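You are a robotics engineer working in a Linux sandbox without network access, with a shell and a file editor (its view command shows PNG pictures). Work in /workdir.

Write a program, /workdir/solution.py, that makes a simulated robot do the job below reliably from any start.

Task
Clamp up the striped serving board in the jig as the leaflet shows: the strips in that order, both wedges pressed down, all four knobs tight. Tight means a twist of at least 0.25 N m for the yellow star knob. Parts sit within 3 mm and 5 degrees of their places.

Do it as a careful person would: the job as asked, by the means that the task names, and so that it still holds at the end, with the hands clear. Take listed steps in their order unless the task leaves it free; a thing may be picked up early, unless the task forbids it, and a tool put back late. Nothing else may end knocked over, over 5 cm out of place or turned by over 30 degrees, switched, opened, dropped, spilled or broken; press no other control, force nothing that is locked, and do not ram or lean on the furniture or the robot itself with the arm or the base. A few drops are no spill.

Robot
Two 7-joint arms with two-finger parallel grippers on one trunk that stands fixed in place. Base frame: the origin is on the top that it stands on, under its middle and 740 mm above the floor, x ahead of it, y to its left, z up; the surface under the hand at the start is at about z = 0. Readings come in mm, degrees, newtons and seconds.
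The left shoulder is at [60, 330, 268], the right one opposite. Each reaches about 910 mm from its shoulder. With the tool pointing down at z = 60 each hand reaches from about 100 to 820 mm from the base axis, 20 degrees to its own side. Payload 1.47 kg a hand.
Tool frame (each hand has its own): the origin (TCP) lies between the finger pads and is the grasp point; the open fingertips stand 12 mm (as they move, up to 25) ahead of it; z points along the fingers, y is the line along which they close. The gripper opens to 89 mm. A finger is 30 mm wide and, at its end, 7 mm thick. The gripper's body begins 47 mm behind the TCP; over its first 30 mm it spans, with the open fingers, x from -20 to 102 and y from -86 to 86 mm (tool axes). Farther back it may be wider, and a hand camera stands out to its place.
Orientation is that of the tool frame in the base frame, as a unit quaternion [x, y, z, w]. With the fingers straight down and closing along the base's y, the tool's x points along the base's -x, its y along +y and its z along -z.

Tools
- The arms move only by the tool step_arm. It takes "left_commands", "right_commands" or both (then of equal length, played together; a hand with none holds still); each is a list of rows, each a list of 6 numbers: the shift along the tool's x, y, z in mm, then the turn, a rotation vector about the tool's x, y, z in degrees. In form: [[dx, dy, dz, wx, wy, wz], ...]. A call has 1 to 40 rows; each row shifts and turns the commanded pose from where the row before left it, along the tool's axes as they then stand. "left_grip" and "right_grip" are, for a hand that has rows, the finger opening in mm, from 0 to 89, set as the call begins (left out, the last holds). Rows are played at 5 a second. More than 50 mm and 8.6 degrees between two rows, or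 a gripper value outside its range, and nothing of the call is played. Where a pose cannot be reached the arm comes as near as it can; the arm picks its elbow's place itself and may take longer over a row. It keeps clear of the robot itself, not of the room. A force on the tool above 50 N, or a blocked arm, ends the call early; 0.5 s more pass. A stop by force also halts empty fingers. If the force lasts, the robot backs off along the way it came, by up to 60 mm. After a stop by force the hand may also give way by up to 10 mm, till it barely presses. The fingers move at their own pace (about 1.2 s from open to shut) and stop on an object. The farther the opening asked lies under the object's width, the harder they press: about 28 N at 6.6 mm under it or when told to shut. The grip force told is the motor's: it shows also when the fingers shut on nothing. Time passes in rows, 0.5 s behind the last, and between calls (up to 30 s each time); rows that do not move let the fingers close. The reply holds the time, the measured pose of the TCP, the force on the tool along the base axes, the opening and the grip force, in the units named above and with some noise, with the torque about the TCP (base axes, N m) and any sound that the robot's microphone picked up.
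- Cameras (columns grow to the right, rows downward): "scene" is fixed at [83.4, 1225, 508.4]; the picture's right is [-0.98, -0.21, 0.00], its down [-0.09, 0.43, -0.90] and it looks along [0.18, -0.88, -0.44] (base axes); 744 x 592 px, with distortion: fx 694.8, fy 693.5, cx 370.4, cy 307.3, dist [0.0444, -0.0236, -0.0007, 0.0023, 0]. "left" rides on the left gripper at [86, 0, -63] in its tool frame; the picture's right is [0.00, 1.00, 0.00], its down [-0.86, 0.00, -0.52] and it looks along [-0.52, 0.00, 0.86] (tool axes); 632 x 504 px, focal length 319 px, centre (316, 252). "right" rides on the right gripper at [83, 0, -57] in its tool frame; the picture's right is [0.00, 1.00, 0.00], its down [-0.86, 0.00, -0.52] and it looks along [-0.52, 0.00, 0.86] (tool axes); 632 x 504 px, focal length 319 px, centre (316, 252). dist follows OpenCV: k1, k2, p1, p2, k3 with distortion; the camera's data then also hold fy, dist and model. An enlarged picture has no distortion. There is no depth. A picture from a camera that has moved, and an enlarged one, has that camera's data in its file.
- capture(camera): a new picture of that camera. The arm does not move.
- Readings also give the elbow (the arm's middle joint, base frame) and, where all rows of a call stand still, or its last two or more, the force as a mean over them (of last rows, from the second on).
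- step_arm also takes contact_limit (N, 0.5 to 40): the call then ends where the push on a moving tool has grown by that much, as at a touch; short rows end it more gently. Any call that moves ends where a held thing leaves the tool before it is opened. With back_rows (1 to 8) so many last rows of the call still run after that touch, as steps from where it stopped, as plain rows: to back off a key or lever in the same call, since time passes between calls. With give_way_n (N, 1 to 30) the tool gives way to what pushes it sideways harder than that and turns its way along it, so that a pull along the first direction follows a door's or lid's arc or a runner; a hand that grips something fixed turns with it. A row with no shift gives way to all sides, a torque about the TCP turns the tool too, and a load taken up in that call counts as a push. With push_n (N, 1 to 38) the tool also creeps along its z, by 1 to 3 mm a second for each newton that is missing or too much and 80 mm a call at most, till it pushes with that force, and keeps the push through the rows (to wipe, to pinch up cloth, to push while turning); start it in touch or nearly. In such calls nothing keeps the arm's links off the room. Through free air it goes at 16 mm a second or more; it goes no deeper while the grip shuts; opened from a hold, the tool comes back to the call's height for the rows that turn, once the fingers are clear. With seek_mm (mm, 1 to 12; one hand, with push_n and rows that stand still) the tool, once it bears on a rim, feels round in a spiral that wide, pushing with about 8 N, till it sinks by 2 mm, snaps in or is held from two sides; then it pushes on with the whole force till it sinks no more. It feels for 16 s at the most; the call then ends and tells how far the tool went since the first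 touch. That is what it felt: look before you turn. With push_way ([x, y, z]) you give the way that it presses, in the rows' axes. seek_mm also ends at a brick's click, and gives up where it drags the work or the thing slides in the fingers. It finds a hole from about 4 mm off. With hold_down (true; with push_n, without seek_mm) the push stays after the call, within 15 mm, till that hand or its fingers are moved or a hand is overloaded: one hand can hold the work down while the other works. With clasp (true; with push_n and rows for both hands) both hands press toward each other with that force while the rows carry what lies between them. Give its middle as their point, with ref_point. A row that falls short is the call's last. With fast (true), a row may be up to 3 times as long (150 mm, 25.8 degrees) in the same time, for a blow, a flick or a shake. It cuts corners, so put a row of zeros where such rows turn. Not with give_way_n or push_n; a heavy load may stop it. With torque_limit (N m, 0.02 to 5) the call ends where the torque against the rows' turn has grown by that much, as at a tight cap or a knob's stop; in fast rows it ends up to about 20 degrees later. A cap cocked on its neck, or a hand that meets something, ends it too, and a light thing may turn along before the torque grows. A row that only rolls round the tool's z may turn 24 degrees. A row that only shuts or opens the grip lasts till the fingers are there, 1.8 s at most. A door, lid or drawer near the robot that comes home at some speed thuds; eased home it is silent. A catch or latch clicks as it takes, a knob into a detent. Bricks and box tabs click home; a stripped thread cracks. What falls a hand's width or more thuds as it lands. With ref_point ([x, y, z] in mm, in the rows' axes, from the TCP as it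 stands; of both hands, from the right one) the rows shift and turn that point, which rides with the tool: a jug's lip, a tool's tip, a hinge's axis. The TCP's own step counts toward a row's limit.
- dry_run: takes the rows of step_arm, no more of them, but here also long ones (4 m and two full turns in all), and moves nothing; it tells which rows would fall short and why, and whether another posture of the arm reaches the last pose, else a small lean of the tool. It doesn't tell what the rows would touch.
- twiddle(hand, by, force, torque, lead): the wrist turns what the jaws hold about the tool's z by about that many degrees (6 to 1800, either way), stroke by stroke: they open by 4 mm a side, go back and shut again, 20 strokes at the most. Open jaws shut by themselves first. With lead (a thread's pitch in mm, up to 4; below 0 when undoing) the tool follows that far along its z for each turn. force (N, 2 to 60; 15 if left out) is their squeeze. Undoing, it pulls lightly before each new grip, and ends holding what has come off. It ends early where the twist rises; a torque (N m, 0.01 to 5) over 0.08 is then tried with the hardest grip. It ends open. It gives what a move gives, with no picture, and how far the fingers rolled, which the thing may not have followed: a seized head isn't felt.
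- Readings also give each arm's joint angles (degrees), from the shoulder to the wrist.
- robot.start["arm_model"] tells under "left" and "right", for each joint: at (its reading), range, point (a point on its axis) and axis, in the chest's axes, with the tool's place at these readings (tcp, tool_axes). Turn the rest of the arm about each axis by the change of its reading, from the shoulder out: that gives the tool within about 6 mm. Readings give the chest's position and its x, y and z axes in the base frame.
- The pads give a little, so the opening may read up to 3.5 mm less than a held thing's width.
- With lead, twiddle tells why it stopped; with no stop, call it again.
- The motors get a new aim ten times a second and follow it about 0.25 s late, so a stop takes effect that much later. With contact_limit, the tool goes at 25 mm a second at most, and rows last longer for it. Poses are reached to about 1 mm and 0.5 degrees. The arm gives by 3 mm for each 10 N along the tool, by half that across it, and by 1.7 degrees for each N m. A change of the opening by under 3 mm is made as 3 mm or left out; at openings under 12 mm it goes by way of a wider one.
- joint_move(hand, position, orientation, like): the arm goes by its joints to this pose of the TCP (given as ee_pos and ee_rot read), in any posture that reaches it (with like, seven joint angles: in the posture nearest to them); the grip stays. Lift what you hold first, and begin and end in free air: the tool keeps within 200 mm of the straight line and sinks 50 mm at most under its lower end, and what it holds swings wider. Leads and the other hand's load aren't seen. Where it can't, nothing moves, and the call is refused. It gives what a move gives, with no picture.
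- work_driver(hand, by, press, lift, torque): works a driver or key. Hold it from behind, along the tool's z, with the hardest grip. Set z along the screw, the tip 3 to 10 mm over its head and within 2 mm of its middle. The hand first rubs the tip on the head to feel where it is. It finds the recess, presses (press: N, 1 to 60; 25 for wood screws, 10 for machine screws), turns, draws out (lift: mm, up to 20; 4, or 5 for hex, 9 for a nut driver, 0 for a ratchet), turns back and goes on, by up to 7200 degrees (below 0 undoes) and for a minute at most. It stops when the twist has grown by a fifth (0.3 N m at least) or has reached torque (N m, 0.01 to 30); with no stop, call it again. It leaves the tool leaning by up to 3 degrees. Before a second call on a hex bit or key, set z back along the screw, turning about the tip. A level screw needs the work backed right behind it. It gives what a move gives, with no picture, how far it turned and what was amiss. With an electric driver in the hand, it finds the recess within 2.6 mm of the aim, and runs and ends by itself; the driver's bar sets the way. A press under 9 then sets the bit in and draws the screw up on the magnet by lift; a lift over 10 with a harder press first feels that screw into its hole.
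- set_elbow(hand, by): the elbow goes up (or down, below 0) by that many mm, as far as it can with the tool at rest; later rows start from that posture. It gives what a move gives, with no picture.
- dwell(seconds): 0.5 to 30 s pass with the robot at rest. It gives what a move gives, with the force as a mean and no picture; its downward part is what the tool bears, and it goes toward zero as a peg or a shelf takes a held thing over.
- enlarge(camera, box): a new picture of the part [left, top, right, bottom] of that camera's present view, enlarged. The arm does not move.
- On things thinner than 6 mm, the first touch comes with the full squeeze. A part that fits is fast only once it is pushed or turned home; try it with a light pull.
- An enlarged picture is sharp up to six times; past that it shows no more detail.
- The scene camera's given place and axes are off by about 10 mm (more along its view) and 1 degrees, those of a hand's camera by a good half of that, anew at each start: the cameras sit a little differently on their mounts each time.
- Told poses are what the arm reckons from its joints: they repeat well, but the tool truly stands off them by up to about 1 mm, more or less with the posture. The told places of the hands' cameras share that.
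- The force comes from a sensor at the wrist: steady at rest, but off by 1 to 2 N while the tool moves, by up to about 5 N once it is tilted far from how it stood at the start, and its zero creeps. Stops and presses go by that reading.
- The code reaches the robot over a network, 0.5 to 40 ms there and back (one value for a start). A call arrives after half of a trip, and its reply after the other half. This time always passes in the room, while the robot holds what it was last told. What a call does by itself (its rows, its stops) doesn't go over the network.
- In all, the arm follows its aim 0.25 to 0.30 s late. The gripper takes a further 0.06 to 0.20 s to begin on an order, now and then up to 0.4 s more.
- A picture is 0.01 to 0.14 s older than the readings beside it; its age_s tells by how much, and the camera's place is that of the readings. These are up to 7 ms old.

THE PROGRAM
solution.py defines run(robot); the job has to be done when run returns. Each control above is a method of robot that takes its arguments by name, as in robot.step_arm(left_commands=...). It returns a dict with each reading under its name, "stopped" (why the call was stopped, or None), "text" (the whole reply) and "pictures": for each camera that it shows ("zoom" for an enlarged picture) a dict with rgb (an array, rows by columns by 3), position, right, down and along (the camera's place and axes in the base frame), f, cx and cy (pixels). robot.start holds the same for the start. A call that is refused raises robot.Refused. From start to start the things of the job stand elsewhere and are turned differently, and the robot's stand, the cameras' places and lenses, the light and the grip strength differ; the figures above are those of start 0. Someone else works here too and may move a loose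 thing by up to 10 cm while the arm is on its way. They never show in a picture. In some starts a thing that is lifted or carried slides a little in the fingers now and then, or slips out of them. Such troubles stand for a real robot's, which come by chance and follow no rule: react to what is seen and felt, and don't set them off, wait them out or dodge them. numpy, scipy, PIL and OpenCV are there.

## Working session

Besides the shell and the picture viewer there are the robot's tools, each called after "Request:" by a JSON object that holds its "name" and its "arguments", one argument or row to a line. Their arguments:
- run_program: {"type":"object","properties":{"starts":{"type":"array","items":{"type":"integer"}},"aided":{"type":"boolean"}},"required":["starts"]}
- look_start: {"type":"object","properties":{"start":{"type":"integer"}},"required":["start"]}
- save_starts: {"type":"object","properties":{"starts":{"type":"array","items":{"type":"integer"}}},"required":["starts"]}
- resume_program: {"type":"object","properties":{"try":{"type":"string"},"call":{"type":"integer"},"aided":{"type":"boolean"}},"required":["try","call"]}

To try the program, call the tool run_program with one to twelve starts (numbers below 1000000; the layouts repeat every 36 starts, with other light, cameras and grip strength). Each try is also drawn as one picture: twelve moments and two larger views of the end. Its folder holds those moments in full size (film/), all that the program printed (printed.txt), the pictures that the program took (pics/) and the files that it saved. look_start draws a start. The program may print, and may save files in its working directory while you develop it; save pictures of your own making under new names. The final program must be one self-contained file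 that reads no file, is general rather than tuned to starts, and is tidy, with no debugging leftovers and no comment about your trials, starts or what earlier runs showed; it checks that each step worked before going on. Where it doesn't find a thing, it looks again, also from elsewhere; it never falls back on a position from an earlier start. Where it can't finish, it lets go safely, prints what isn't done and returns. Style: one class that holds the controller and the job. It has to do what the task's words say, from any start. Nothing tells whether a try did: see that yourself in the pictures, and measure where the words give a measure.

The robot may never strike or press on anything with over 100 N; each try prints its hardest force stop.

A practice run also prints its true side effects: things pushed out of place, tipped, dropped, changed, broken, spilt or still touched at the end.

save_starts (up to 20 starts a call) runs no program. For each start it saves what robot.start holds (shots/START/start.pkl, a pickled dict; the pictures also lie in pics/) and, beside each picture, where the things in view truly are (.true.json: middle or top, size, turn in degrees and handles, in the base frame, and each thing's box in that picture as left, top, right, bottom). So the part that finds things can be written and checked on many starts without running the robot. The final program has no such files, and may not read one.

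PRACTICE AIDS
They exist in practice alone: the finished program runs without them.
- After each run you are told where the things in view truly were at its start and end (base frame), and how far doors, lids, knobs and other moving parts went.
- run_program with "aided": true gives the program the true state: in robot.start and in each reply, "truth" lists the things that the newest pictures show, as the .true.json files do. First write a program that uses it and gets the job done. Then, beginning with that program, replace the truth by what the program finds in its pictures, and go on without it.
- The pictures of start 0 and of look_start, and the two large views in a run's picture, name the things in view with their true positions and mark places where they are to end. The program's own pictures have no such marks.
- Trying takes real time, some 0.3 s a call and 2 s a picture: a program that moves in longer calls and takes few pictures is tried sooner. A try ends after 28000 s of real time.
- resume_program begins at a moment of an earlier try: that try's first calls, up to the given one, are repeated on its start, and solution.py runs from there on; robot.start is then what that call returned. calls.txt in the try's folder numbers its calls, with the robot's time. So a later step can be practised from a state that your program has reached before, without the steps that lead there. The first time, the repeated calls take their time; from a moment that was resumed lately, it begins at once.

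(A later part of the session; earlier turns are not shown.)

```bash
cd /workdir && cat src/f_*.py && sed -n 1,520p src/g_job.py
```

```text
# ---------------------------------------------------------------- choosing poses and ways

STILL = [0.0] * 6
UP, OUTWARD = [np.array([0.0, 0.0, 1.0])], list(ring(0.92, range(0, 360, 45), 0.4))


def rows_along(frames, step, angle):
    """Rows for step_arm that lead straight from each frame to the next."""
    rows = []
    for start, end in zip(frames, frames[1:]):
        change = untwist(inv(start) @ end)
        count = int(max(norm(change[:3]) / step, norm(change[3:]) / angle)) + 1
        share = change / count
        rows += [np.r_[share[:3] @ turn(*share[3:] * k)[:3, :3], share[3:]].tolist()
                 for k in range(count)]
    return rows


def cheapest(plans):
    return min(plans, key=lambda plan: plan.cost)


def reach_costs(arm, tools, obstacles):
    """What each tool pose costs the arm, with its forearm clear of the obstacles."""
    joints, costs = inverse(arm, tools)
    good = np.isfinite(costs)
    if good.any():
        spots = link_spots(arm, joints[good])[:, 4:]
        room = clearance(spots, [cube(42)], obstacles).reshape(len(spots), -1).min(1)
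        costs[good] += np.where(room > 0, np.maximum(1 - room / 30, 0), np.inf)
    return costs


def grasp_costs(arm, kind, frame, obstacles, costs, spare):
    """Adds to the costs of a kind's grasps those of coming down to it, or leaving it, at frame."""
    tools = frame @ kind.grasps.frame
    tilt = np.degrees(np.arccos(np.clip(-tools[:, 2, 2], -1, 1)))
    costs = np.where(tilt < 56, costs + (tilt / 35) ** 2, np.inf)
    for width in np.unique(kind.grasps.width):
        some = np.flatnonzero(np.isfinite(costs) & (kind.grasps.width == width))
        shut = clearance(tools[some], hand_boxes(width), obstacles)
        low, near, high = (clearance(withdrawn(tools[some], height), hand_boxes(width + spare),
                                     obstacles) for height in (0, 8, 55))
        free = (np.minimum(shut, low) > 1.5) & (high > 4)
        costs[some] += np.where(free, np.maximum(1 - near / 10, 0), np.inf)
    for height in (0, 70):
        some = np.flatnonzero(np.isfinite(costs))
        if len(some):
            costs[some] += reach_costs(arm, withdrawn(tools[some], height), obstacles) / 2
    return costs


def sweep(first, last):
    """The postures on the joints' straight way, a few degrees apart."""
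    return np.linspace(first, last, int(abs(last - first).max() / 3) + 2)


def exits(arm, frame, joints, body, obstacles, way):
    """Poses that the hand gets to freely on a straight way from a frame, with their postures."""
    lengths = np.arange(0, max(440 - frame[2, 3], 1) if way[2] == 1 else 250, 15)
    frames = np.array([shift(*length * way) @ frame for length in lengths])
    postures, costs = inverse(arm, frames, joints)
    postures[0], costs[0] = joints, 0
    room = clearance(frames, body, obstacles)
    free = np.logical_and.accumulate((room > min(room[0] - 1, 2)) & np.isfinite(costs))
    steps = {k for k in (0, 2, 4, 7, 11, 16, 22, free.sum() - 1) if way[2] < 1 <= k or way[2] == 1}
    return [Record(frame=frames[k], joints=postures[k], length=lengths[k], room=room[k])
            for k in sorted(steps) if k < free.sum()]


def outlooks(mount, middle, distances):
    """Tool poses whose camera has this point a little above its picture's centre, with costs."""
    frames, costs = [], []
    for yaw, tilt, (rank, distance) in product(range(0, 360, 30), (20, 5, 35, 50, -10),
                                               enumerate(distances)):
        frame = downward(yaw, tilt)
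        frame[:3, 3] = middle - moved(frame @ mount, (0, -0.12 * distance, distance))
        frames.append(frame)
        costs.append(abs(tilt - 20) / 25 + rank)
    return np.array(frames), np.array(costs)


# ---------------------------------------------------------------- the controller and the job

# Where to try next, in the jig's frame, when a part catches on its way in.
ALONG_RAILS = [(x, 0) for x in (3, -3, 6, -6, 9, -9)]
ROUND_GUIDE = [(0, -2), (0, 2), (1.5, 0), (-1.5, 0), (0, -4), (0, 4), (3, 0), (-3, 0), (0, -6), (0, 6)]
ROUND_STUD = np.vstack([ring(2.5, (90, 270, 30, 210, 150, 330), 0),
                        ring(5.0, (90, 270, 45, 225, 135, 315, 0, 180), 0)])[:, :2]


class BoardClamper:
    """Works with one hand at a time, while the other one waits at its side."""

    def __init__(self, robot):
        self.robot, self.state = robot, dict(robot.start)
        chest = pose(np.transpose(self.state["chest axes"]), self.state["chest position"])
        self.arms = {}
        for hand in HANDS:
            model, picture = self.state["arm_model"][hand], self.state["pictures"][hand]
            axes = np.transpose([picture["right"], picture["down"], picture["along"]])
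            self.arms[hand] = Record(
                at=np.array(model["at"]), range=np.array(model["range"]), zeros=np.zeros(7),
                point=moved(chest, model["point"]), axis=np.array(model["axis"]) @ chest[:3, :3].T,
                tool=chest @ pose(np.transpose(model["tool_axes"]), model["tcp"]),
                mount=inv(self.told(hand)) @ pose(axes, picture["position"]))
        self.room = leaflet_boxes(shift(545), 2400)  # wherever it may stand, till it is seen
        self.hand, self.loads, self.aim, self.setbacks = HANDS[0], {}, shift(), []
        self.jig, self.loose, self.placed, self.knobs = None, [], [], {}

    # ------------------------------------------------------------ readings and plain moves

    @property
    def load(self):
        return self.loads.get(self.hand)

    def told(self, hand):
        return pose(Rotation.from_quat(self.state[hand + "_ee_rot"]).as_matrix(),
                    self.state[hand + "_ee_pos"])

    def tool(self, hand=None):
        hand = hand or self.hand
        arm = self.arms[hand]
        return self.told(hand) @ tool_error(arm, self.state[hand + "_joint angles"], arm.zeros)

    def reading(self, name):
        return np.array(self.state[f"{self.hand}_{name}"])

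    def call(self, control, **arguments):
        """Runs a control and returns why it stopped, if it did."""
        try:
            reply = getattr(self.robot, control)(**arguments)
        except self.robot.Refused:
            return "refused"
        self.state.update(reply)
        if self.load and ("left the tool" in (reply.get("stopped") or "")
                          or self.reading("opening") < self.load.width - 4):
            del self.loads[self.hand]
            raise RuntimeError("the part slipped out of the fingers")
        return reply.get("stopped") or ""

    def play(self, rows, **options):
        """Plays the rows; false if something stopped them."""
        return not any(self.call("step_arm", **{self.hand + "_commands": rows[first:first + 40]},
                                 **options) for first in range(0, len(rows), 40))

    def grip(self, opening):
        self.play([STILL], **{self.hand + "_grip": float(min(opening, 89))})

    def move(self, *frames, step=25, **options):
        return self.play(rows_along([self.tool(), *frames], step, 8) + [STILL], **options)

    def reach(self, *frames, exact=True):
        """Moves through free air to the last of the frames; where it can't, it backs off."""
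        start = frames[-2] if len(frames) > 1 else self.tool()
        for _ in range(3):
            free = self.move(*frames)
            frames = frames[-1:]
            distance, angle = apart(self.tool(), frames[0])
            if not free or max(distance, 2 * angle) < (1.5 if exact else 6) or distance > 40:
                break
        if not free or distance > 6 or angle > 3:
            if apart(self.tool(), start)[0] < 150:
                self.move(start)
            raise RuntimeError("the arm fell short" if free else "the arm met something")

    def rise(self, height):
        self.reach(raised(self.tool(), height), exact=False)

    def feel(self, target, force, slow, step=2):
        """Moves toward the target till it touches, slowly at the end; the distance left."""
        way = self.tool()[:3, 3] - target[:3, 3]
        if norm(way) < slow + 5 or self.move(shift(*way * slow / norm(way)) @ target,
                                             step=5, contact_limit=force):
            self.move(target, step=step, contact_limit=force)
        return (self.tool()[:3, 3] - target[:3, 3]) @ way / norm(way)

    # ------------------------------------------------------------ moving about the room

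    def surroundings(self, hand, margin=0):
        """The room and the rest of the robot, as they stand while this hand works."""
        other = other_hand(hand)
        tool, joints = self.tool(other), self.state[other + "_joint angles"]
        if other == self.hand:
            tool = self.parking(other)
            joints = inverse(self.arms[other], tool)[0]
        return (self.room + stand_boxes([arm.point[0] for arm in self.arms.values()], margin)
                + arm_boxes(self.arms[other], joints, margin)
                + grown(carried(tool, hand_boxes(self.state[other + "_opening"])), margin))

    def covers(self, but=None, hand=None, margin=0):
        """Everything above the table that a hand can meet or that can hide a part from it."""
        boxes = self.surroundings(hand or self.hand, margin)
        if self.jig is not None:
            boxes += carried(self.jig, JIG)
        for part in self.loose + self.placed:
            if part is not but:
                boxes += carried(part.frame, part.kind.boxes)
        for holder, load in self.loads.items():
            if holder != self.hand and load is not but:
                boxes += carried(self.tool(holder) @ load.held, load.kind.boxes)
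        return boxes

    def obstacles(self, but=None, hand=None, ground=0, margin=SELF_MARGIN):
        """The covers and the table; a higher ground allows for things that lie there unseen."""
        return self.covers(but, hand, margin) + carried(shift(z=ground), [TABLE])

    def body(self):
        """The hand with its load, in the tool's frame."""
        load = carried(self.load.held, self.load.kind.boxes) if self.load else []
        return hand_boxes(self.reading("opening")) + load

    def route(self, goal, ways):
        """The nearest pair of exits from the hand and the goal with a clear way of the joints between."""
        arm, body = self.arms[self.hand], self.body()
        close, obstacles = (self.obstacles(ground=30, margin=SELF_MARGIN - less) for less in (0, 10))
        ends = product(*([end for way in ways for end in exits(arm, frame, joints, body, close, way)]
                         for frame, joints in ((self.tool(), self.reading("joint angles")),
                                               (goal, inverse(arm, goal)[0][0]))))
        ends = sorted(ends, key=lambda pair: pair[0].length + pair[1].length)
        for margin in (20, 8):
            roomy = [pair for pair in ends if min(pair[0].room, pair[1].room) > margin - 10]
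            for first, last in roomy[::1 + len(roomy) // 150]:
                postures = sweep(first.joints, last.joints)
                if (clearance(forward(arm, postures)[0], body, obstacles).min() > margin
                        and clearance(link_spots(arm, postures)[:, 4:], [cube(36)], obstacles).min() > 0):
                    return first, last
        return None

    def travel(self, goal, detour=True):
        """Goes up, across by the joints, and down; by way of the open middle if need be."""
        self.aim = goal
        distance, angle = apart(self.tool(), goal)
        if norm((goal - self.tool())[:2, 3]) > 10 or angle > 10:
            ends = self.route(goal, UP) or self.route(goal, UP + OUTWARD)
            if not ends and not detour:
                raise RuntimeError("there is no way there")
            if not ends:
                side = np.sign(self.arms[self.hand].point[0][1])
                self.travel(shift(350, 80 * side, 330) @ downward(180), False)
                return self.travel(goal, False)
            if ends[0].length:
                self.reach(ends[0].frame, exact=False)
            self.swing(ends[1])
        if max(apart(self.tool(), goal)) > 1.5:
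            self.reach(goal)

    def swing(self, end):
        """Goes by the joints in short hops, which keep to the way that was checked."""
        arm, joints = self.arms[self.hand], self.reading("joint angles")
        hops = np.linspace(joints, end.joints, int(abs(end.joints - joints)[:6].max() / 50) + 2)
        for first, last in zip(hops, hops[1:]):
            frames = forward(arm, sweep(first, last))[0]
            goal = end.frame if np.array_equal(last, hops[-1]) else frames[-1]
            told = goal @ inv(tool_error(arm, last, arm.zeros))
            stopped = self.call("joint_move", hand=self.hand, position=told[:3, 3].tolist(),
                                orientation=Rotation.from_matrix(told[:3, :3]).as_quat().tolist(),
                                like=last.tolist())
            if stopped == "refused":
                way = [*frames[4:-1:4], goal]
                rows = rows_along([self.tool(), *way], 200, 45)
                if "fall short" in self.robot.dry_run(**{self.hand + "_commands": rows})["text"]:
                    raise RuntimeError("the robot is in its own way")
                self.reach(*way, exact=False)
            elif stopped:
                raise RuntimeError("the arm met something")

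    def parking(self, hand):
        """Out to the side and a little back, where the shoulder's bulge is out of the way."""
        x, y, _ = self.arms[hand].point[0]
        return shift(x, y, 500) @ turn(z=115 * np.sign(y)) @ shift(370) @ downward()

    def use(self, hand):
        if hand != self.hand:
            self.travel(self.parking(self.hand))
            self.hand = hand

    def pose_costs(self, hand, frames, body, margin):
        """What it costs a hand to go to each of the frames; infinite if it can't be there."""
        obstacles = self.obstacles(hand=hand, ground=min(margin, 25), margin=max(SELF_MARGIN - margin, 10))
        costs = np.where(clearance(frames, body, obstacles) > margin, 0.0, np.inf)
        free = np.isfinite(costs)
        if free.any():
            costs[free] += reach_costs(self.arms[hand], frames[free], obstacles)
        return costs + self.blame(hand, frames) + [
            np.dot(apart(self.tool(hand), frame), (1 / 500, 1 / 150)) for frame in frames]

    def blame(self, hand, frames):
        """Costs for those of the frames at or under which there has been trouble before."""
        counts = np.zeros(len(frames))
        for failed, aim in self.setbacks:
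            alike = (frames[:, :3, :3] * aim[:3, :3]).sum((1, 2)) > 2.9
            near = norm((frames - aim)[:, :2, 3], axis=1) < 20
            counts += alike * near * (1 if failed == hand else 0.5)
        return 4 * counts ** 2

    def go_to_any(self, frames, opening, height):
        """Takes an empty hand to this height over the handiest of the frames, and returns that."""
< truncated lines 301-324 >
...    local = moved(inv(camera), points)
        field = 0.92 * np.array([picture["cx"], picture["cy"]]) / picture["f"]
        body = self.body() if self.load else hand_boxes(89)
        fingers = box_planes(carried(tool, body[:7] + body[11:]))
        return np.mean((abs(local[:, :2]) < field * local[:, 2:]).all(1)
                       & ~hidden(camera[:3, 3], points, np.vstack([fingers, planes])))

    def look_at(self, points, distance, but=None, unlike=(), stay=False, along=None):
        """A view of the points, from another side than the views given as unlike, or along a line.

        The other hand takes it if it sees much better, unless this one is to stay at work.
        """
        middle, options, loaded = points.mean(0), [], bool(self.load)
        for hand, toll in ((self.hand, 0), (other_hand(self.hand), 3)):
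            if toll and (stay or loaded or any(cost < toll + 2 for cost, _, _ in options)):
                break
            frames, costs = outlooks(self.arms[hand].mount, middle, distance * np.array([1, 1.25, 1.6]))
            costs += self.pose_costs(hand, frames, self.body() if loaded else hand_boxes(89), 25)
            sides = unit((frames @ self.arms[hand].mount)[:, :3, 3] - middle)
            for view in unlike:
                costs += 5 * np.maximum(1 - norm(sides - unit(view.camera[:3, 3] - middle), axis=1) / 0.6, 0)
            if along is not None:
                costs += 12 * np.maximum(0.7 - abs(sides @ along), 0)
            planes = box_planes(self.covers(but, hand))
            options += [(toll + costs[k] + 8 - 8 * self.share_shown(hand, frames[k], points, planes),
                         hand, frames[k]) for k in np.argsort(costs)[:40] if np.isfinite(costs[k])]
        for _, hand, frame in sorted(options, key=lambda option: option[0])[:4]:
            try:
                self.use(hand)
                self.travel(frame)
                if not loaded and self.reading("opening") < 85:
                    self.grip(89)
                return self.look()
            except RuntimeError as trouble:
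                if loaded and not self.load:
                    raise
                print(f"Looking from elsewhere: {trouble}.")
        raise RuntimeError("there is nowhere to look from")

    def look_over(self, x, y, distance, **options):
        steps = np.array([-0.3, 0, 0.3]) * distance
        return self.look_at(grid(x + steps, y + steps, 65.0).reshape(-1, 3), distance, **options)

    def find_jig(self):
        """Looks over the table till the jig shows, and returns the views taken."""
        views = []
        for y in (100, -150, 400, -400):
            views.append(self.look_over(380, y * (1 if self.hand == "left" else -1), 440))
            self.jig = outline_jig(views, (400, 0), (400, 700), 5)
            if self.jig is not None:
                return views
        raise RuntimeError("the jig isn't to be seen")

    def calibrate(self, views):
        """Finds how this hand's camera and joints sit, from the jig's screws in views that differ widely."""
        screws, hand, arm = moved(self.jig, SCREWS + (0, 0, 2)), self.hand, self.arms[self.hand]
        frames = np.concatenate([outlooks(arm.mount, screws.mean(0) + (0, aside, 0), (200, 290, 400))[0]
                                 for aside in (-130, 0, 130)])
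        planes, costs = box_planes(self.covers()), self.pose_costs(hand, frames, hand_boxes(89), 40)
        frames = [frame for frame, cost in zip(frames, costs)
                  if cost < 4 and self.share_shown(hand, frame, screws, planes) > 0.6]
        for _ in range(min(len(frames), 9)):
            self.travel(max(frames, key=lambda frame: min(
                np.dot(apart(view.tool, frame), (1, 2)) for view in views)))
            views.append(self.look())
        for slack in (18, 8, 4):
            self.jig, agreed = fit_screws(views, self.jig, slack, arm=arm)
        if agreed < 20:
            raise RuntimeError("too few of the jig's screws were found")
        lead = guides_share(views, self.jig) - guides_share(views, self.jig @ turn(z=180))
        if abs(lead) < 0.2:
            raise RuntimeError("the jig's wedge guides don't show")
        self.jig = self.jig @ turn(z=180 * (lead < 0))

    def track_jig(self, *views, guess=None):
        """Follows the jig, which is loose, by its screws; false if the views don't settle it."""
        jig, covers = self.jig if guess is None else guess, self.covers()
        covers = covers + carried(self.tool(), self.body()[11:]) if guess is None else []
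        for slack in (6,) if guess is None else (14, 5):
            jig, agreed = fit_screws(views, jig, slack, covers)
        distance, angle = apart(self.jig, jig)
        if agreed < (2 if distance < 3 and angle < 1 else 4):
            return False
        for part in self.placed:
            part.frame = jig @ inv(self.jig) @ part.frame
        self.jig = jig
        return True

    def refind_jig(self):
        """Looks at the whole jig from farther and farther off till its place is settled."""
        views = []
        for distance in (280, 360, 440):
            screws = moved(self.jig, SCREWS + (0, 0, 2))
            views.append(self.look_at(screws, distance, unlike=views, stay=True))
            if self.track_jig(views[-1]):
                return
            jig = outline_jig(views, self.jig[:2, 3], (340, 340), 4)
            if jig is not None and self.track_jig(
                    *views, guess=jig @ turn(z=180 * (apart(jig, self.jig)[1] > 90))):
                return
        raise RuntimeError("the jig's screws aren't to be seen")

    def hover(self, frame):
        """Takes the hand to a pose in the jig's frame and sees that the jig is where it was."""
        self.travel(self.jig @ frame)
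        if not self.track_jig(self.look()):
            self.refind_jig()
            self.travel(self.jig @ frame)

    def notice(self, view):
        """Brings the list of loose parts up to date with a view."""
        for part in list(self.loose):
            covers = self.covers(part)
            if silhouette(part.kind, part.frame, view, box_planes(own_hand(view) + covers))[2] > 0.6:
                fit = fit_part(part.kind, part.frame, [view], covers, 9)
                distance = apart(view.camera, fit.frame)[0]
                if fit.agreement < 0.5:
                    self.forget(part)
                elif fit.score > 0.7 and distance < part.distance:
                    part.frame, part.distance = fit.frame, distance
        for like, group in product((view.like, view.lenient), FAMILIES):
            while (like is view.like or group in map(family, self.missing(PARTS))) and any([
                    self.recognise(view, group, outline)
                    for outline in blobs(view, like[group], self.covers())]):
                pass

    def forget(self, part):
        self.loose = [other for other in self.loose if other is not part]

    def recognise(self, view, group, outline):
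        """Lists the part that makes an outline, if there is one."""
        x, y, _ = onto(view, outline, 10).mean(0)
        if not (-100 < x < 750 and abs(y - self.jig[1, 3]) < 680
                and norm(view.camera[:3, 3] - (x, y, 0)) < 750):
            return False
        covers = self.covers()
        part = best_fit([(kind, frame) for kind in KINDS if kind.colour in group
                         for frame in guesses(kind, view, outline)], [view], covers)
        solid = covers[len(self.room):]
        if (part.score < 0.68 or part.frame[0, 3] < -70
                or clearance(part.frame, part.kind.boxes, solid)[0] < -6):
            return False
        part.distance = apart(view.camera, part.frame)[0]
        self.loose.append(part)
        return True

    def surplus(self, kind):
        return sum(part.kind is kind for part in self.loose + self.placed) - kind.count

    def missing(self, kinds):
        return [kind for kind in kinds if self.surplus(kind) < 0]

    def heap_choices(self, kind, view, spot, reach):
        """Guesses for a fallen part, told apart from the listed things of its colour."""
        alike = [box for part in self.loose + self.placed if family(part.kind) == family(kind)
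                 for box in carried(part.frame, part.kind.boxes)]
        frames = heap_guesses(kind, view, spot, reach, self.surroundings(view.hand) + alike)
        return [(kind, frame) for frame in frames]

    def scan(self, x, y, kinds):
        """Looks round a spot for parts on the table, then for these kinds on top of things."""
        view = self.look_over(x, y, 330)
        self.notice(view)
        for kind in kinds:
            if self.missing([kind]):
                for _, frame in self.heap_choices(kind, view, (x, y), 200)[:1]:
                    self.inspect(Record(kind=kind, frame=frame))

    def search(self, kinds):
        """Looks round the table till all parts of these kinds are listed."""
        for part in list(self.loose):
            if (self.surplus(part.kind) > 0 and part.distance > 0
                    and any(confusable(kind, part.kind) for kind in self.missing(kinds))):
                self.inspect(part)
        for x, ys in ((130, (200, -200, 0, 450, -450)), (400, (400, -400, 0))):
            for y in ys:
                if self.missing(kinds):
                    self.scan(x, self.jig[1, 3] + y, kinds)

    def survey(self):
        for self.hand in HANDS:
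            self.rise(max(380 - self.tool()[2, 3], 1))
        for self.hand in HANDS[::-1]:
            self.travel(self.parking(self.hand))
        views, calibrated = self.find_jig(), []
        beyond = carried(shift(y=self.jig[1, 3]), BEYOND)
        self.room = self.room[:1] + beyond
        for hand in sorted(HANDS, key=lambda hand: hand != self.hand):
            self.use(hand)
            side = 1 if hand == "left" else -1
            own = [self.look_over(330, self.jig[1, 3] + side * 330, 440, stay=True)]
            own += [view for view in views if view.hand == hand]
            self.calibrate(own)
            calibrated += own
            foot = find_leaflet(calibrated, self.jig)
            if foot is not None:
                self.room = leaflet_boxes(foot) + beyond
            for view in own:
                self.notice(view)
        self.search(KINDS)

    def inspect(self, part):
        """Looks closely at a loose part, from two sides unless it is plain how it lies."""
        points = moved(part.frame, np.vstack([corners(box) for box in part.kind.boxes]))
        if not on_table(part):
            points[:, 2] = np.maximum(points[:, 2], BOARD + 2)
        kinds, views = [kind for kind in KINDS if confusable(part.kind, kind)
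                        or confusable(kind, part.kind) and self.missing([kind])], []
        while len(views) < 2:
            views.append(self.look_at(points, 140 + part.kind.size.max() / 2, part, views, bool(views)))
            outline = project(views[-1], moved(part.frame, part.kind.points))
            fit = best_fit([(part.kind, part.frame)] + [
                (kind, frame) for kind in kinds for frame in guesses(kind, views[-1], outline)],
                views, self.covers(part))
            plain = fit.score > 0.8 and on_table(fit) and (fit.kind is not KNOB or fit.merit > 1.12)
            if plain and fit.kind.long:
                break
        self.forget(part)
        if not plain:
            choices = [choice for kind in self.missing(kinds)
                       for choice in self.heap_choices(kind, views[0], part.frame[:2, 3], 70)]
            aslant = best_fit(choices + [(fit.kind, fit.frame)], views, self.covers(), ASLANT)
            if aslant.kind is KNOB:
                choices = [(KNOB, frame) for frame in [aslant.frame] + tumbled(aslant.frame)]
                aslant = best_fit(choices, views, self.covers(), ASLANT)
            leaning = clearance(aslant.frame, aslant.kind.boxes, self.covers())[0] < 4
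            if aslant.merit > fit.merit + 0.08 and (leaning or aslant.kind not in (WEDGE, STAND)):
                fit = aslant
        found = fit.score > 0.6 and clearance(fit.frame, fit.kind.boxes, carried(self.jig, JIG[:1]))[0] > -8
        if found:
            fit.distance = 0
            self.loose.append(fit)
        self.notice(views[-1])
        if found and fit.kind is WEDGE and self.faces_about(fit):
            fit.frame = fit.frame @ FACE_ABOUT

    def faces_about(self, wedge):
        """Whether a view from its side shows that a wedge's flat face is where its sloped one was seen."""
        view = self.look_at(moved(wedge.frame, WEDGE.points), 150, wedge, along=wedge.frame[:3, 0])
        seen, other = (fit_part(WEDGE, frame, [view], self.covers(wedge), 6, UPRIGHT).score
                       for frame in (wedge.frame, wedge.frame @ FACE_ABOUT))
        return other > max(seen + 0.06, 0.7)

    def check(self, kind, goal, slack):
        """Sees that a part of this kind is at its place in the jig, and lists it."""
        points = moved(self.jig @ goal, np.vstack([corners(box) for box in kind.boxes]))
        points[:, 2] = max(points[:, 2].max(), BOARD) + 2
        views = []
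        while len(views) < 3:
            views.append(self.look_at(points, 260, unlike=views))
            if not self.track_jig(views[-1]):
                self.refind_jig()
            fit = fit_part(kind, self.jig @ goal, views[-1:], self.covers(), 6)
            miss = abs(untwist(inv(self.jig @ goal) @ fit.frame))
            if fit.agreement > 0.6 and (miss < (3, slack, 3, 3, 3, slack)).all():
                self.placed.append(Record(kind=kind, frame=self.jig @ goal))
                return
        raise RuntimeError(f"the {kind.name} isn't in its place")

    # ------------------------------------------------------------ planning a part's way

    def pick_costs(self, hand, part, frame):
        """The costs of a part's grasps if it lies at this frame."""
        costs = part.kind.grasps.cost + self.blame(hand, frame @ part.kind.grasps.frame)
        return grasp_costs(self.arms[hand], part.kind, frame, self.obstacles(part, hand), costs, 7)

    def place_costs(self, hand, part, goal, costs):
        """For each of the kind's twins, the costs of its grasps with the part set into the jig."""
        kind, obstacles = part.kind, self.obstacles(part, hand)
        if kind is KNOB:
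            angle = self.stroke_range(hand, goal[:2, 3])[1]
            upright = (kind.grasps.frame[:, 2, 2] < -0.999) & (angle > 0)
            costs = np.where(upright, costs + 288 / max(angle, 1) - 1, np.inf)
        if kind is OAK:
            ahead = -inv(kind.grasps.frame)[:, 0, 3]
            costs = costs + abs(ahead - 45) / 45
        return np.array([grasp_costs(self.arms[hand], kind, frame, obstacles,
                                     costs + self.blame(hand, frame @ kind.grasps.frame), 5)
                         for frame in self.jig @ goal @ np.array(kind.twins)])
```

```bash
cd /workdir && sed -n 215,245p src/g_job.py; echo ......; sed -n 520,800p src/g_job.py
```

```text
        return 4 * counts ** 2

    def go_to_any(self, frames, opening, height):
        """Takes an empty hand to this height over the handiest of the frames, and returns that."""
        for hand, limit in ((self.hand, 5), (other_hand(self.hand), 9), (self.hand, 12)):
            costs = self.pose_costs(hand, raised(np.array(frames), height), hand_boxes(opening), 3)
            if costs.min() < limit:
                self.use(hand)
                self.grip(opening)
                self.travel(raised(frames[costs.argmin()], height))
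                return frames[costs.argmin()]
        raise RuntimeError("neither hand gets there")

    # ------------------------------------------------------------ looking

    def look(self):
        self.call("dwell", seconds=0.5)  # a picture is older than its readings, so the arm has to be at rest
        self.call("capture", camera=self.hand)
        picture = self.state["pictures"][self.hand]
        view = make_view(picture, self.tool(), self.arms[self.hand].mount, self.reading("opening"))
        view.hand, view.told, view.joints = self.hand, self.told(self.hand), self.reading("joint angles")
        return view

    def share_shown(self, hand, tool, points, planes):
        """The share of the points that the open hand's camera would show from this pose."""
        picture = self.robot.start["pictures"][hand]
        camera = tool @ self.arms[hand].mount
        local = moved(inv(camera), points)
        field = 0.92 * np.array([picture["cx"], picture["cy"]]) / picture["f"]
        body = self.body() if self.load else hand_boxes(89)
        fingers = box_planes(carried(tool, body[:7] + body[11:]))
......
                         for frame in self.jig @ goal @ np.array(kind.twins)])

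    def direct_plan(self, part, frame, goal):
        """The best way for one hand to take a part that lies at frame to its goal."""
        plans = []
        for hand in HANDS:
            costs = self.place_costs(hand, part, goal, self.pick_costs(hand, part, frame))
            twin, grasp = np.unravel_index(costs.argmin(), costs.shape)
            plans.append(Record(part=part, hand=hand, grasp=grasp, twin=part.kind.twins[twin],
                                cost=costs.min() + 0.6 * (hand != self.hand)))
        return min(plans, key=lambda plan: plan.cost)

    def free_spots(self, part, rest):
        """Frames on the table where a part could lie with room round it, handy ones first."""
        places = product(range(160, 521, 30), self.jig[1, 3] + np.arange(-540, 541, 30))
        turns = np.array([turn(z=yaw) @ rest for yaw in range(0, 360, 30)])
        frames = np.concatenate([shift(x, y) @ turns for x, y in places])
        room = clearance(frames, part.kind.boxes, self.covers(part, margin=SELF_MARGIN))
        costs = norm(frames[:, :2, 3] - (330, self.jig[1, 3] / 2), axis=1) / 8 - np.minimum(room, 45)
        spots = []
        for k in np.argsort(costs):
            if room[k] > 20 and all(np.dot(apart(frames[k], spot), (1, 1.5)) > 100 for spot in spots):
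                spots.append(frames[k])
                if len(spots) == 20:
                    break
        return spots

    def onward_cost(self, part, spot, goal, number):
        """What it costs to get a part from a spot to its goal, or else to an earlier landing."""
        kind, cost = part.kind, self.direct_plan(part, spot, goal).cost
        if cost > 20 and number:
            righting = np.any([landing_grasps(kind.grasps, landing, kind.twins)
                               for landing in kind.landings[:number]], 0)
            picks = min(self.pick_costs(hand, part, spot)[righting].min(initial=20) for hand in HANDS)
            cost = 20 + picks / 2
        return cost

    def landing_plan(self, part, goal, number, limit):
        """The best way to give a part this landing elsewhere, at an onward cost under a limit."""
        best, weighed = Record(cost=np.inf), 0
        picks = {hand: self.pick_costs(hand, part, part.frame) for hand in HANDS}
        obstacles = {hand: self.obstacles(part, hand) for hand in HANDS}
        for spot in self.free_spots(part, part.kind.landings[number]):
            ways = [(grasp_costs(self.arms[hand], part.kind, spot @ twin, obstacles[hand],
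                                 picks[hand], 7), hand, twin)
                    for hand, twin in product(HANDS, part.kind.twins)]
            costs, hand, twin = min(ways, key=lambda way: way[0].min())
            if costs.min() < best.cost - 4:
                onward, weighed = self.onward_cost(part, spot, goal, number), weighed + 1
                if onward < limit:
                    best = cheapest([best, Record(part=part, hand=hand, grasp=costs.argmin(),
                                                  spot=spot @ twin, cost=costs.min() + onward + 3)])
            if best.cost < 9 or weighed == 10:
                break
        return best

    def relay_plan(self, part, goal):
        """The way to the best landing that a part can be given, if that brings it any further."""
        for number, landing in enumerate(part.kind.landings[:1 if part.kind.long else None]):
            if lies_as(part.kind, part.frame, landing):
                limit = self.onward_cost(part, part.frame, goal, number) - 0.5
                return self.landing_plan(part, goal, number, limit)
            best = self.landing_plan(part, goal, number, np.inf)
            if np.isfinite(best.cost):
                break
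        return best

    def aside_plan(self, part):
        """The best way just to take a part up; a bar by its end, which leaves room for a hand-over."""
        toll = 4 * (abs(part.kind.grasps.frame[:, 0, 3]) < 55) * part.kind.long
        costs = np.array([self.pick_costs(hand, part, part.frame) + toll for hand in HANDS])
        hand, grasp = np.unravel_index(costs.argmin(), costs.shape)
        return Record(part=part, hand=HANDS[hand], grasp=grasp, cost=costs.min() + 30)

    def plan(self, kind, goal):
        """What to do next to get a part of this kind to its goal; one on top of things goes first."""
        parts = [part for part in self.loose if part.kind is kind]
        parts = [part for part in parts if not on_table(part)] or parts
        if not parts:
            raise RuntimeError(f"no {kind.name} is to be seen")
        plans = [self.direct_plan(part, part.frame, goal) for part in parts]
        best = min(plans, key=lambda plan: plan.cost - (plan.part.distance == 0))
        unsure = [plan for plan in plans if plan.part.distance > 0]
        if best.cost < 7 or unsure:
            return best if best.cost < 7 else min(unsure, key=lambda plan: plan.cost)
        if all(np.isinf(self.place_costs(hand, best.part, goal, kind.grasps.cost).min())
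               for hand in HANDS):
            raise RuntimeError(f"neither hand gets to the {kind.name}'s place")
        best = cheapest([best] + [self.relay_plan(part, goal) for part in parts])
        if np.isfinite(best.cost):
            return best
        neighbours = [other for other in self.loose if other.kind in PARTS and any(
            clearance(part.frame, kind.boxes, carried(other.frame, other.kind.boxes))[0] < 25
            for part in parts)]
        return cheapest([best] + [self.aside_plan(part) for part in neighbours])

    # ------------------------------------------------------------ handling parts

    def take(self, part, number):
        """Shuts the fingers on a part with one of its kind's grasps, after a last look."""
        kind = part.kind
        grasp, width = kind.grasps.frame[number], kind.grasps.width[number]
        room = clearance(withdrawn(part.frame @ grasp, 8), hand_boxes(width + 7),
                         self.obstacles(part, margin=0))[0]
        self.grip(width + 7 + 2 * np.clip(room - 3, 0, 5))
        self.travel(withdrawn(part.frame @ grasp, 55))
        view = self.look()
        fit = fit_part(kind, part.frame, [view], self.covers(part), 6, (4, 4, 0.3, 0.2, 0.2, 4))
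        part.distance = np.inf
        if fit.agreement < 0.55 or max(apart(fit.frame, part.frame)) > 5:
            raise RuntimeError(f"the {kind.name} isn't where it was seen")
        self.reach(withdrawn(part.frame @ grasp, 40))
        if self.feel(part.frame @ grasp, 6, 25) > 3:
            raise RuntimeError("the fingers met something")
        self.grip(width - 8)
        felt = self.reading("opening") + 0.15
        if kind in STRIPS and abs(kind.size[1:].sum() - width - felt) < min(abs(width - felt), 1):
            part.frame, part.distance = part.frame @ turn(x=90), 0
            raise RuntimeError(f"the {kind.name} lies on another face than it seemed to")
        if abs(width - felt) > 2.5:
            raise RuntimeError(f"the fingers didn't shut on the {kind.name}")
        if kind in STRIPS + (OAK,) and not self.loads and sharpest_step(part.frame, self.look()) > max(
                0.125, 1.5 * sharpest_step(part.frame, view)):
            raise RuntimeError(f"the {kind.name} has moved along its length")
        offset = untwist(inv(self.tool()) @ part.frame @ grasp) * (1, 0, 1, 0, 1, 0)
        self.forget(part)
        self.loads[self.hand] = Record(kind=kind, width=width, held=twist(offset) @ inv(grasp))

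    def lift(self):
        """Takes the load up, and a little aside first if it lies close by the robot's stand."""
        frames = np.array([shift(*way) @ self.tool() for way in ring(15, range(0, 360, 45), 8)])
        frames = [raised(self.tool(), 8), *frames[clearance(frames, self.body(), self.covers()) > 3]]
        stand = stand_boxes([arm.point[0] for arm in self.arms.values()], 0)
        best = frames[np.minimum(clearance(raised(frames, 30), self.body(), stand), 12).argmax()]
        self.reach(best, raised(best, 47), exact=False)

    def release(self, spare, height=60):
        """Opens the fingers by this much and takes them away from the load."""
        self.grip(self.loads.pop(self.hand).width + spare)
        self.reach(withdrawn(self.tool(), height), exact=False)

    def put_down(self, spot):
        target, kind = spot @ inv(self.load.held), self.load.kind
        self.travel(raised(target, 55))
        if self.feel(raised(target, -5), 5, 25) > 22:
            raise RuntimeError("something lies in the way")
        self.loose.append(Record(kind=kind, frame=spot, distance=np.inf))
        self.release(12)

    def put_aside(self):
        """Lays the load on a free spot, its usual way up if the grasp allows that."""
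        load = self.load
        for rest in load.kind.landings:
            spots = np.reshape([spot @ twin for spot in self.free_spots(load, rest)
                                for twin in load.kind.twins], (-1, 4, 4))
            tools = raised(spots @ inv(load.held), 8)
            costs = (self.pose_costs(self.hand, tools, hand_boxes(load.width + 12), 3)
                     + np.where(tools[:, 2, 2] < -0.55, 1 + tools[:, 2, 2], np.inf))
            if np.isfinite(costs).any():
                return self.put_down(spots[costs.argmin()])
        raise RuntimeError(f"there is nowhere to put the {load.kind.name}")

    def drag(self, part):
        """Draws a part that the fingers can't get round into the open, with their tips on its top."""
        others, boxes = self.covers(part, margin=SELF_MARGIN), part.kind.boxes
        ways = np.concatenate([ring(length, range(0, 360, 20), 0) for length in (30, 55)])
        rooms = np.array([clearance([shift(*way * share) @ part.frame for share in np.arange(7) / 6],
                                    boxes, others) for way in ways])
        free = rooms.min(1) > min(rooms[0, 0] - 1, 4)
        gain = np.minimum(rooms[:, [2, 6]], 24).sum(1) - abs(ways @ part.frame[:3, 1]) / 10 * part.kind.long
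        way = ways[np.argmax(np.where(free, gain - norm(ways, axis=1) / 20, -99))]
        top = shift(*part.frame[:2, 3], moved(part.frame, part.kind.points)[:, 2].max())
        tools = np.array([top @ downward(yaw) @ shift(y=6 * lean) @ turn(x=42 * lean)
                          @ shift(0, -7 * lean, -fingertip(0))
                          for yaw in range(0, 360, 15) for lean in (0, -1, 1)])
        clear = clearance(shift(*way) @ raised(tools, 8), hand_boxes(0), others) > 3
        start = self.go_to_any(tools[clear] if clear.any() else tools[::3], 0, 8)
        part.distance, press = np.inf, {"push_n": 5, "push_way": (-start[2, :3]).tolist()}
        if abs(self.feel(raised(start, -6), 2, 14) - 6) < 5:
            self.play([STILL] * 3, **press)
            self.move(shift(*way) @ self.tool(), step=4, **press)
            part.frame = shift(*way) @ part.frame
        self.rise(60)

    def hand_over(self):
        """Passes a bar that lay on its side to the other hand, which grips its other two faces."""
        giver, taker, load, kind = self.hand, other_hand(self.hand), self.load, self.load.kind
        lean = turn(x=-45 * np.sign(self.arms[giver].point[0][1]))
        tools = np.array([shift(380, 0, 250) @ turn(z=yaw) @ lean @ downward(camera)
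                          @ shift(*-load.held[:3, 3]) for yaw in (0, -25, 25) for camera in (0, 180)])
        usual = kind.rests[0] @ np.array(kind.twins)[:, None] @ kind.grasps.frame
        grasps = np.where(usual[..., 2, 2].min(0) < -0.95, kind.grasps.cost, np.inf)
        obstacles, body = self.obstacles(hand=taker), grown(hand_boxes(load.width + 20), 30)
        costs = np.array([
            grasp_costs(self.arms[taker], kind, tool @ load.held, obstacles + carried(tool, body),
                        grasps + cost + self.blame(taker, tool @ load.held @ kind.grasps.frame), 17)
            for tool, cost in zip(tools, self.pose_costs(giver, tools, self.body(), 20))])
        if np.isinf(costs.min()):
            raise RuntimeError(f"the {kind.name} can't be handed over")
        meeting, grasp = np.unravel_index(costs.argmin(), costs.shape)
        self.travel(tools[meeting])
        load.frame, self.hand = self.tool() @ load.held, taker
        self.take(load, grasp)
        self.hand = giver
        self.release(20)
        self.use(taker)

    def fetch(self, kind, goal):
        """Brings a part over its goal in the jig; returns the goal turned as the part is held."""
        for _ in range(14):
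            if not any(part.kind is kind for part in self.loose):
                self.search([kind])
            plan = self.plan(kind, goal)
            part = plan.part
            if np.isfinite(plan.cost):
                self.use(plan.hand)
            if part.distance > 0:
                self.inspect(part)
                continue
            if np.isinf(plan.cost):
                self.drag(part)
                continue
            self.take(part, plan.grasp)
            self.lift()
            if hasattr(plan, "twin"):
                self.hover(raised(goal @ plan.twin @ inv(self.load.held), 70))
                return goal @ plan.twin
            if hasattr(plan, "spot"):
                self.put_down(plan.spot)
                continue
            if part.kind.long and abs(self.load.held[1, 2]) > 0.7:
                self.hand_over()
            self.put_aside()
        raise RuntimeError(f"the {kind.name} couldn't be brought to the jig")

    def lower(self, goal, offset, start, depth):
        """Lowers the load from this height at an offset from its goal; how high it catches.

        A bar that catches at one end hardly pushes back but twists in the fingers.
        """
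        target = self.jig @ shift(*offset) @ goal @ inv(self.load.held)
        self.reach(raised(target, start))
        self.play([STILL] * 2)
        torque, mouth = self.reading("torque"), depth - 6
        height = self.feel(raised(target, mouth), 5, start) + mouth
        self.play([STILL] * 2)
        if height > mouth + 1.5 or norm(self.reading("torque") - torque) > 0.15:
            return height
        return self.feel(raised(target, -4), 5, start) - 4

    def insert(self, goal, depth, offsets):
        """Lowers the load into a seat of this depth; where it catches, tries beside it.

        If it stops a little high everywhere, it has slid down in the fingers.
        """
        start, tried = depth + 8, []
        for offset in [(0, 0), *offsets]:
            height = self.lower(goal, offset, start, depth)
            if height < depth / 4:
                return
            tried.append((height, tuple(offset)))
            start = max(height, depth) + 5
            self.rise(start - height)
            if len(tried) > 2 and min(tried)[0] < 7:
                break
        height, offset = min(tried)
        if height > 7 or self.lower(goal, offset, start, depth) > 7:
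            raise RuntimeError(f"the {self.load.kind.name} doesn't go in")

    def recover(self):
        """Gets the hands clear and empty after something went wrong, and looks for lost parts."""
        if not self.load:
            self.grip(self.reading("opening") + 8)
        self.move(withdrawn(self.tool(), np.clip(150 - self.tool()[2, 3], 30, 150)))
        x, y = self.tool()[:2, 3]
        for hand in sorted(self.loads, key=lambda hand: hand != self.hand):
            self.use(hand)
            self.put_aside()
        if self.jig is not None:
            self.scan(np.clip(x, 130, 500), np.clip(y, self.jig[1, 3] - 500, self.jig[1, 3] + 500), PARTS)
            self.search(PARTS)
```

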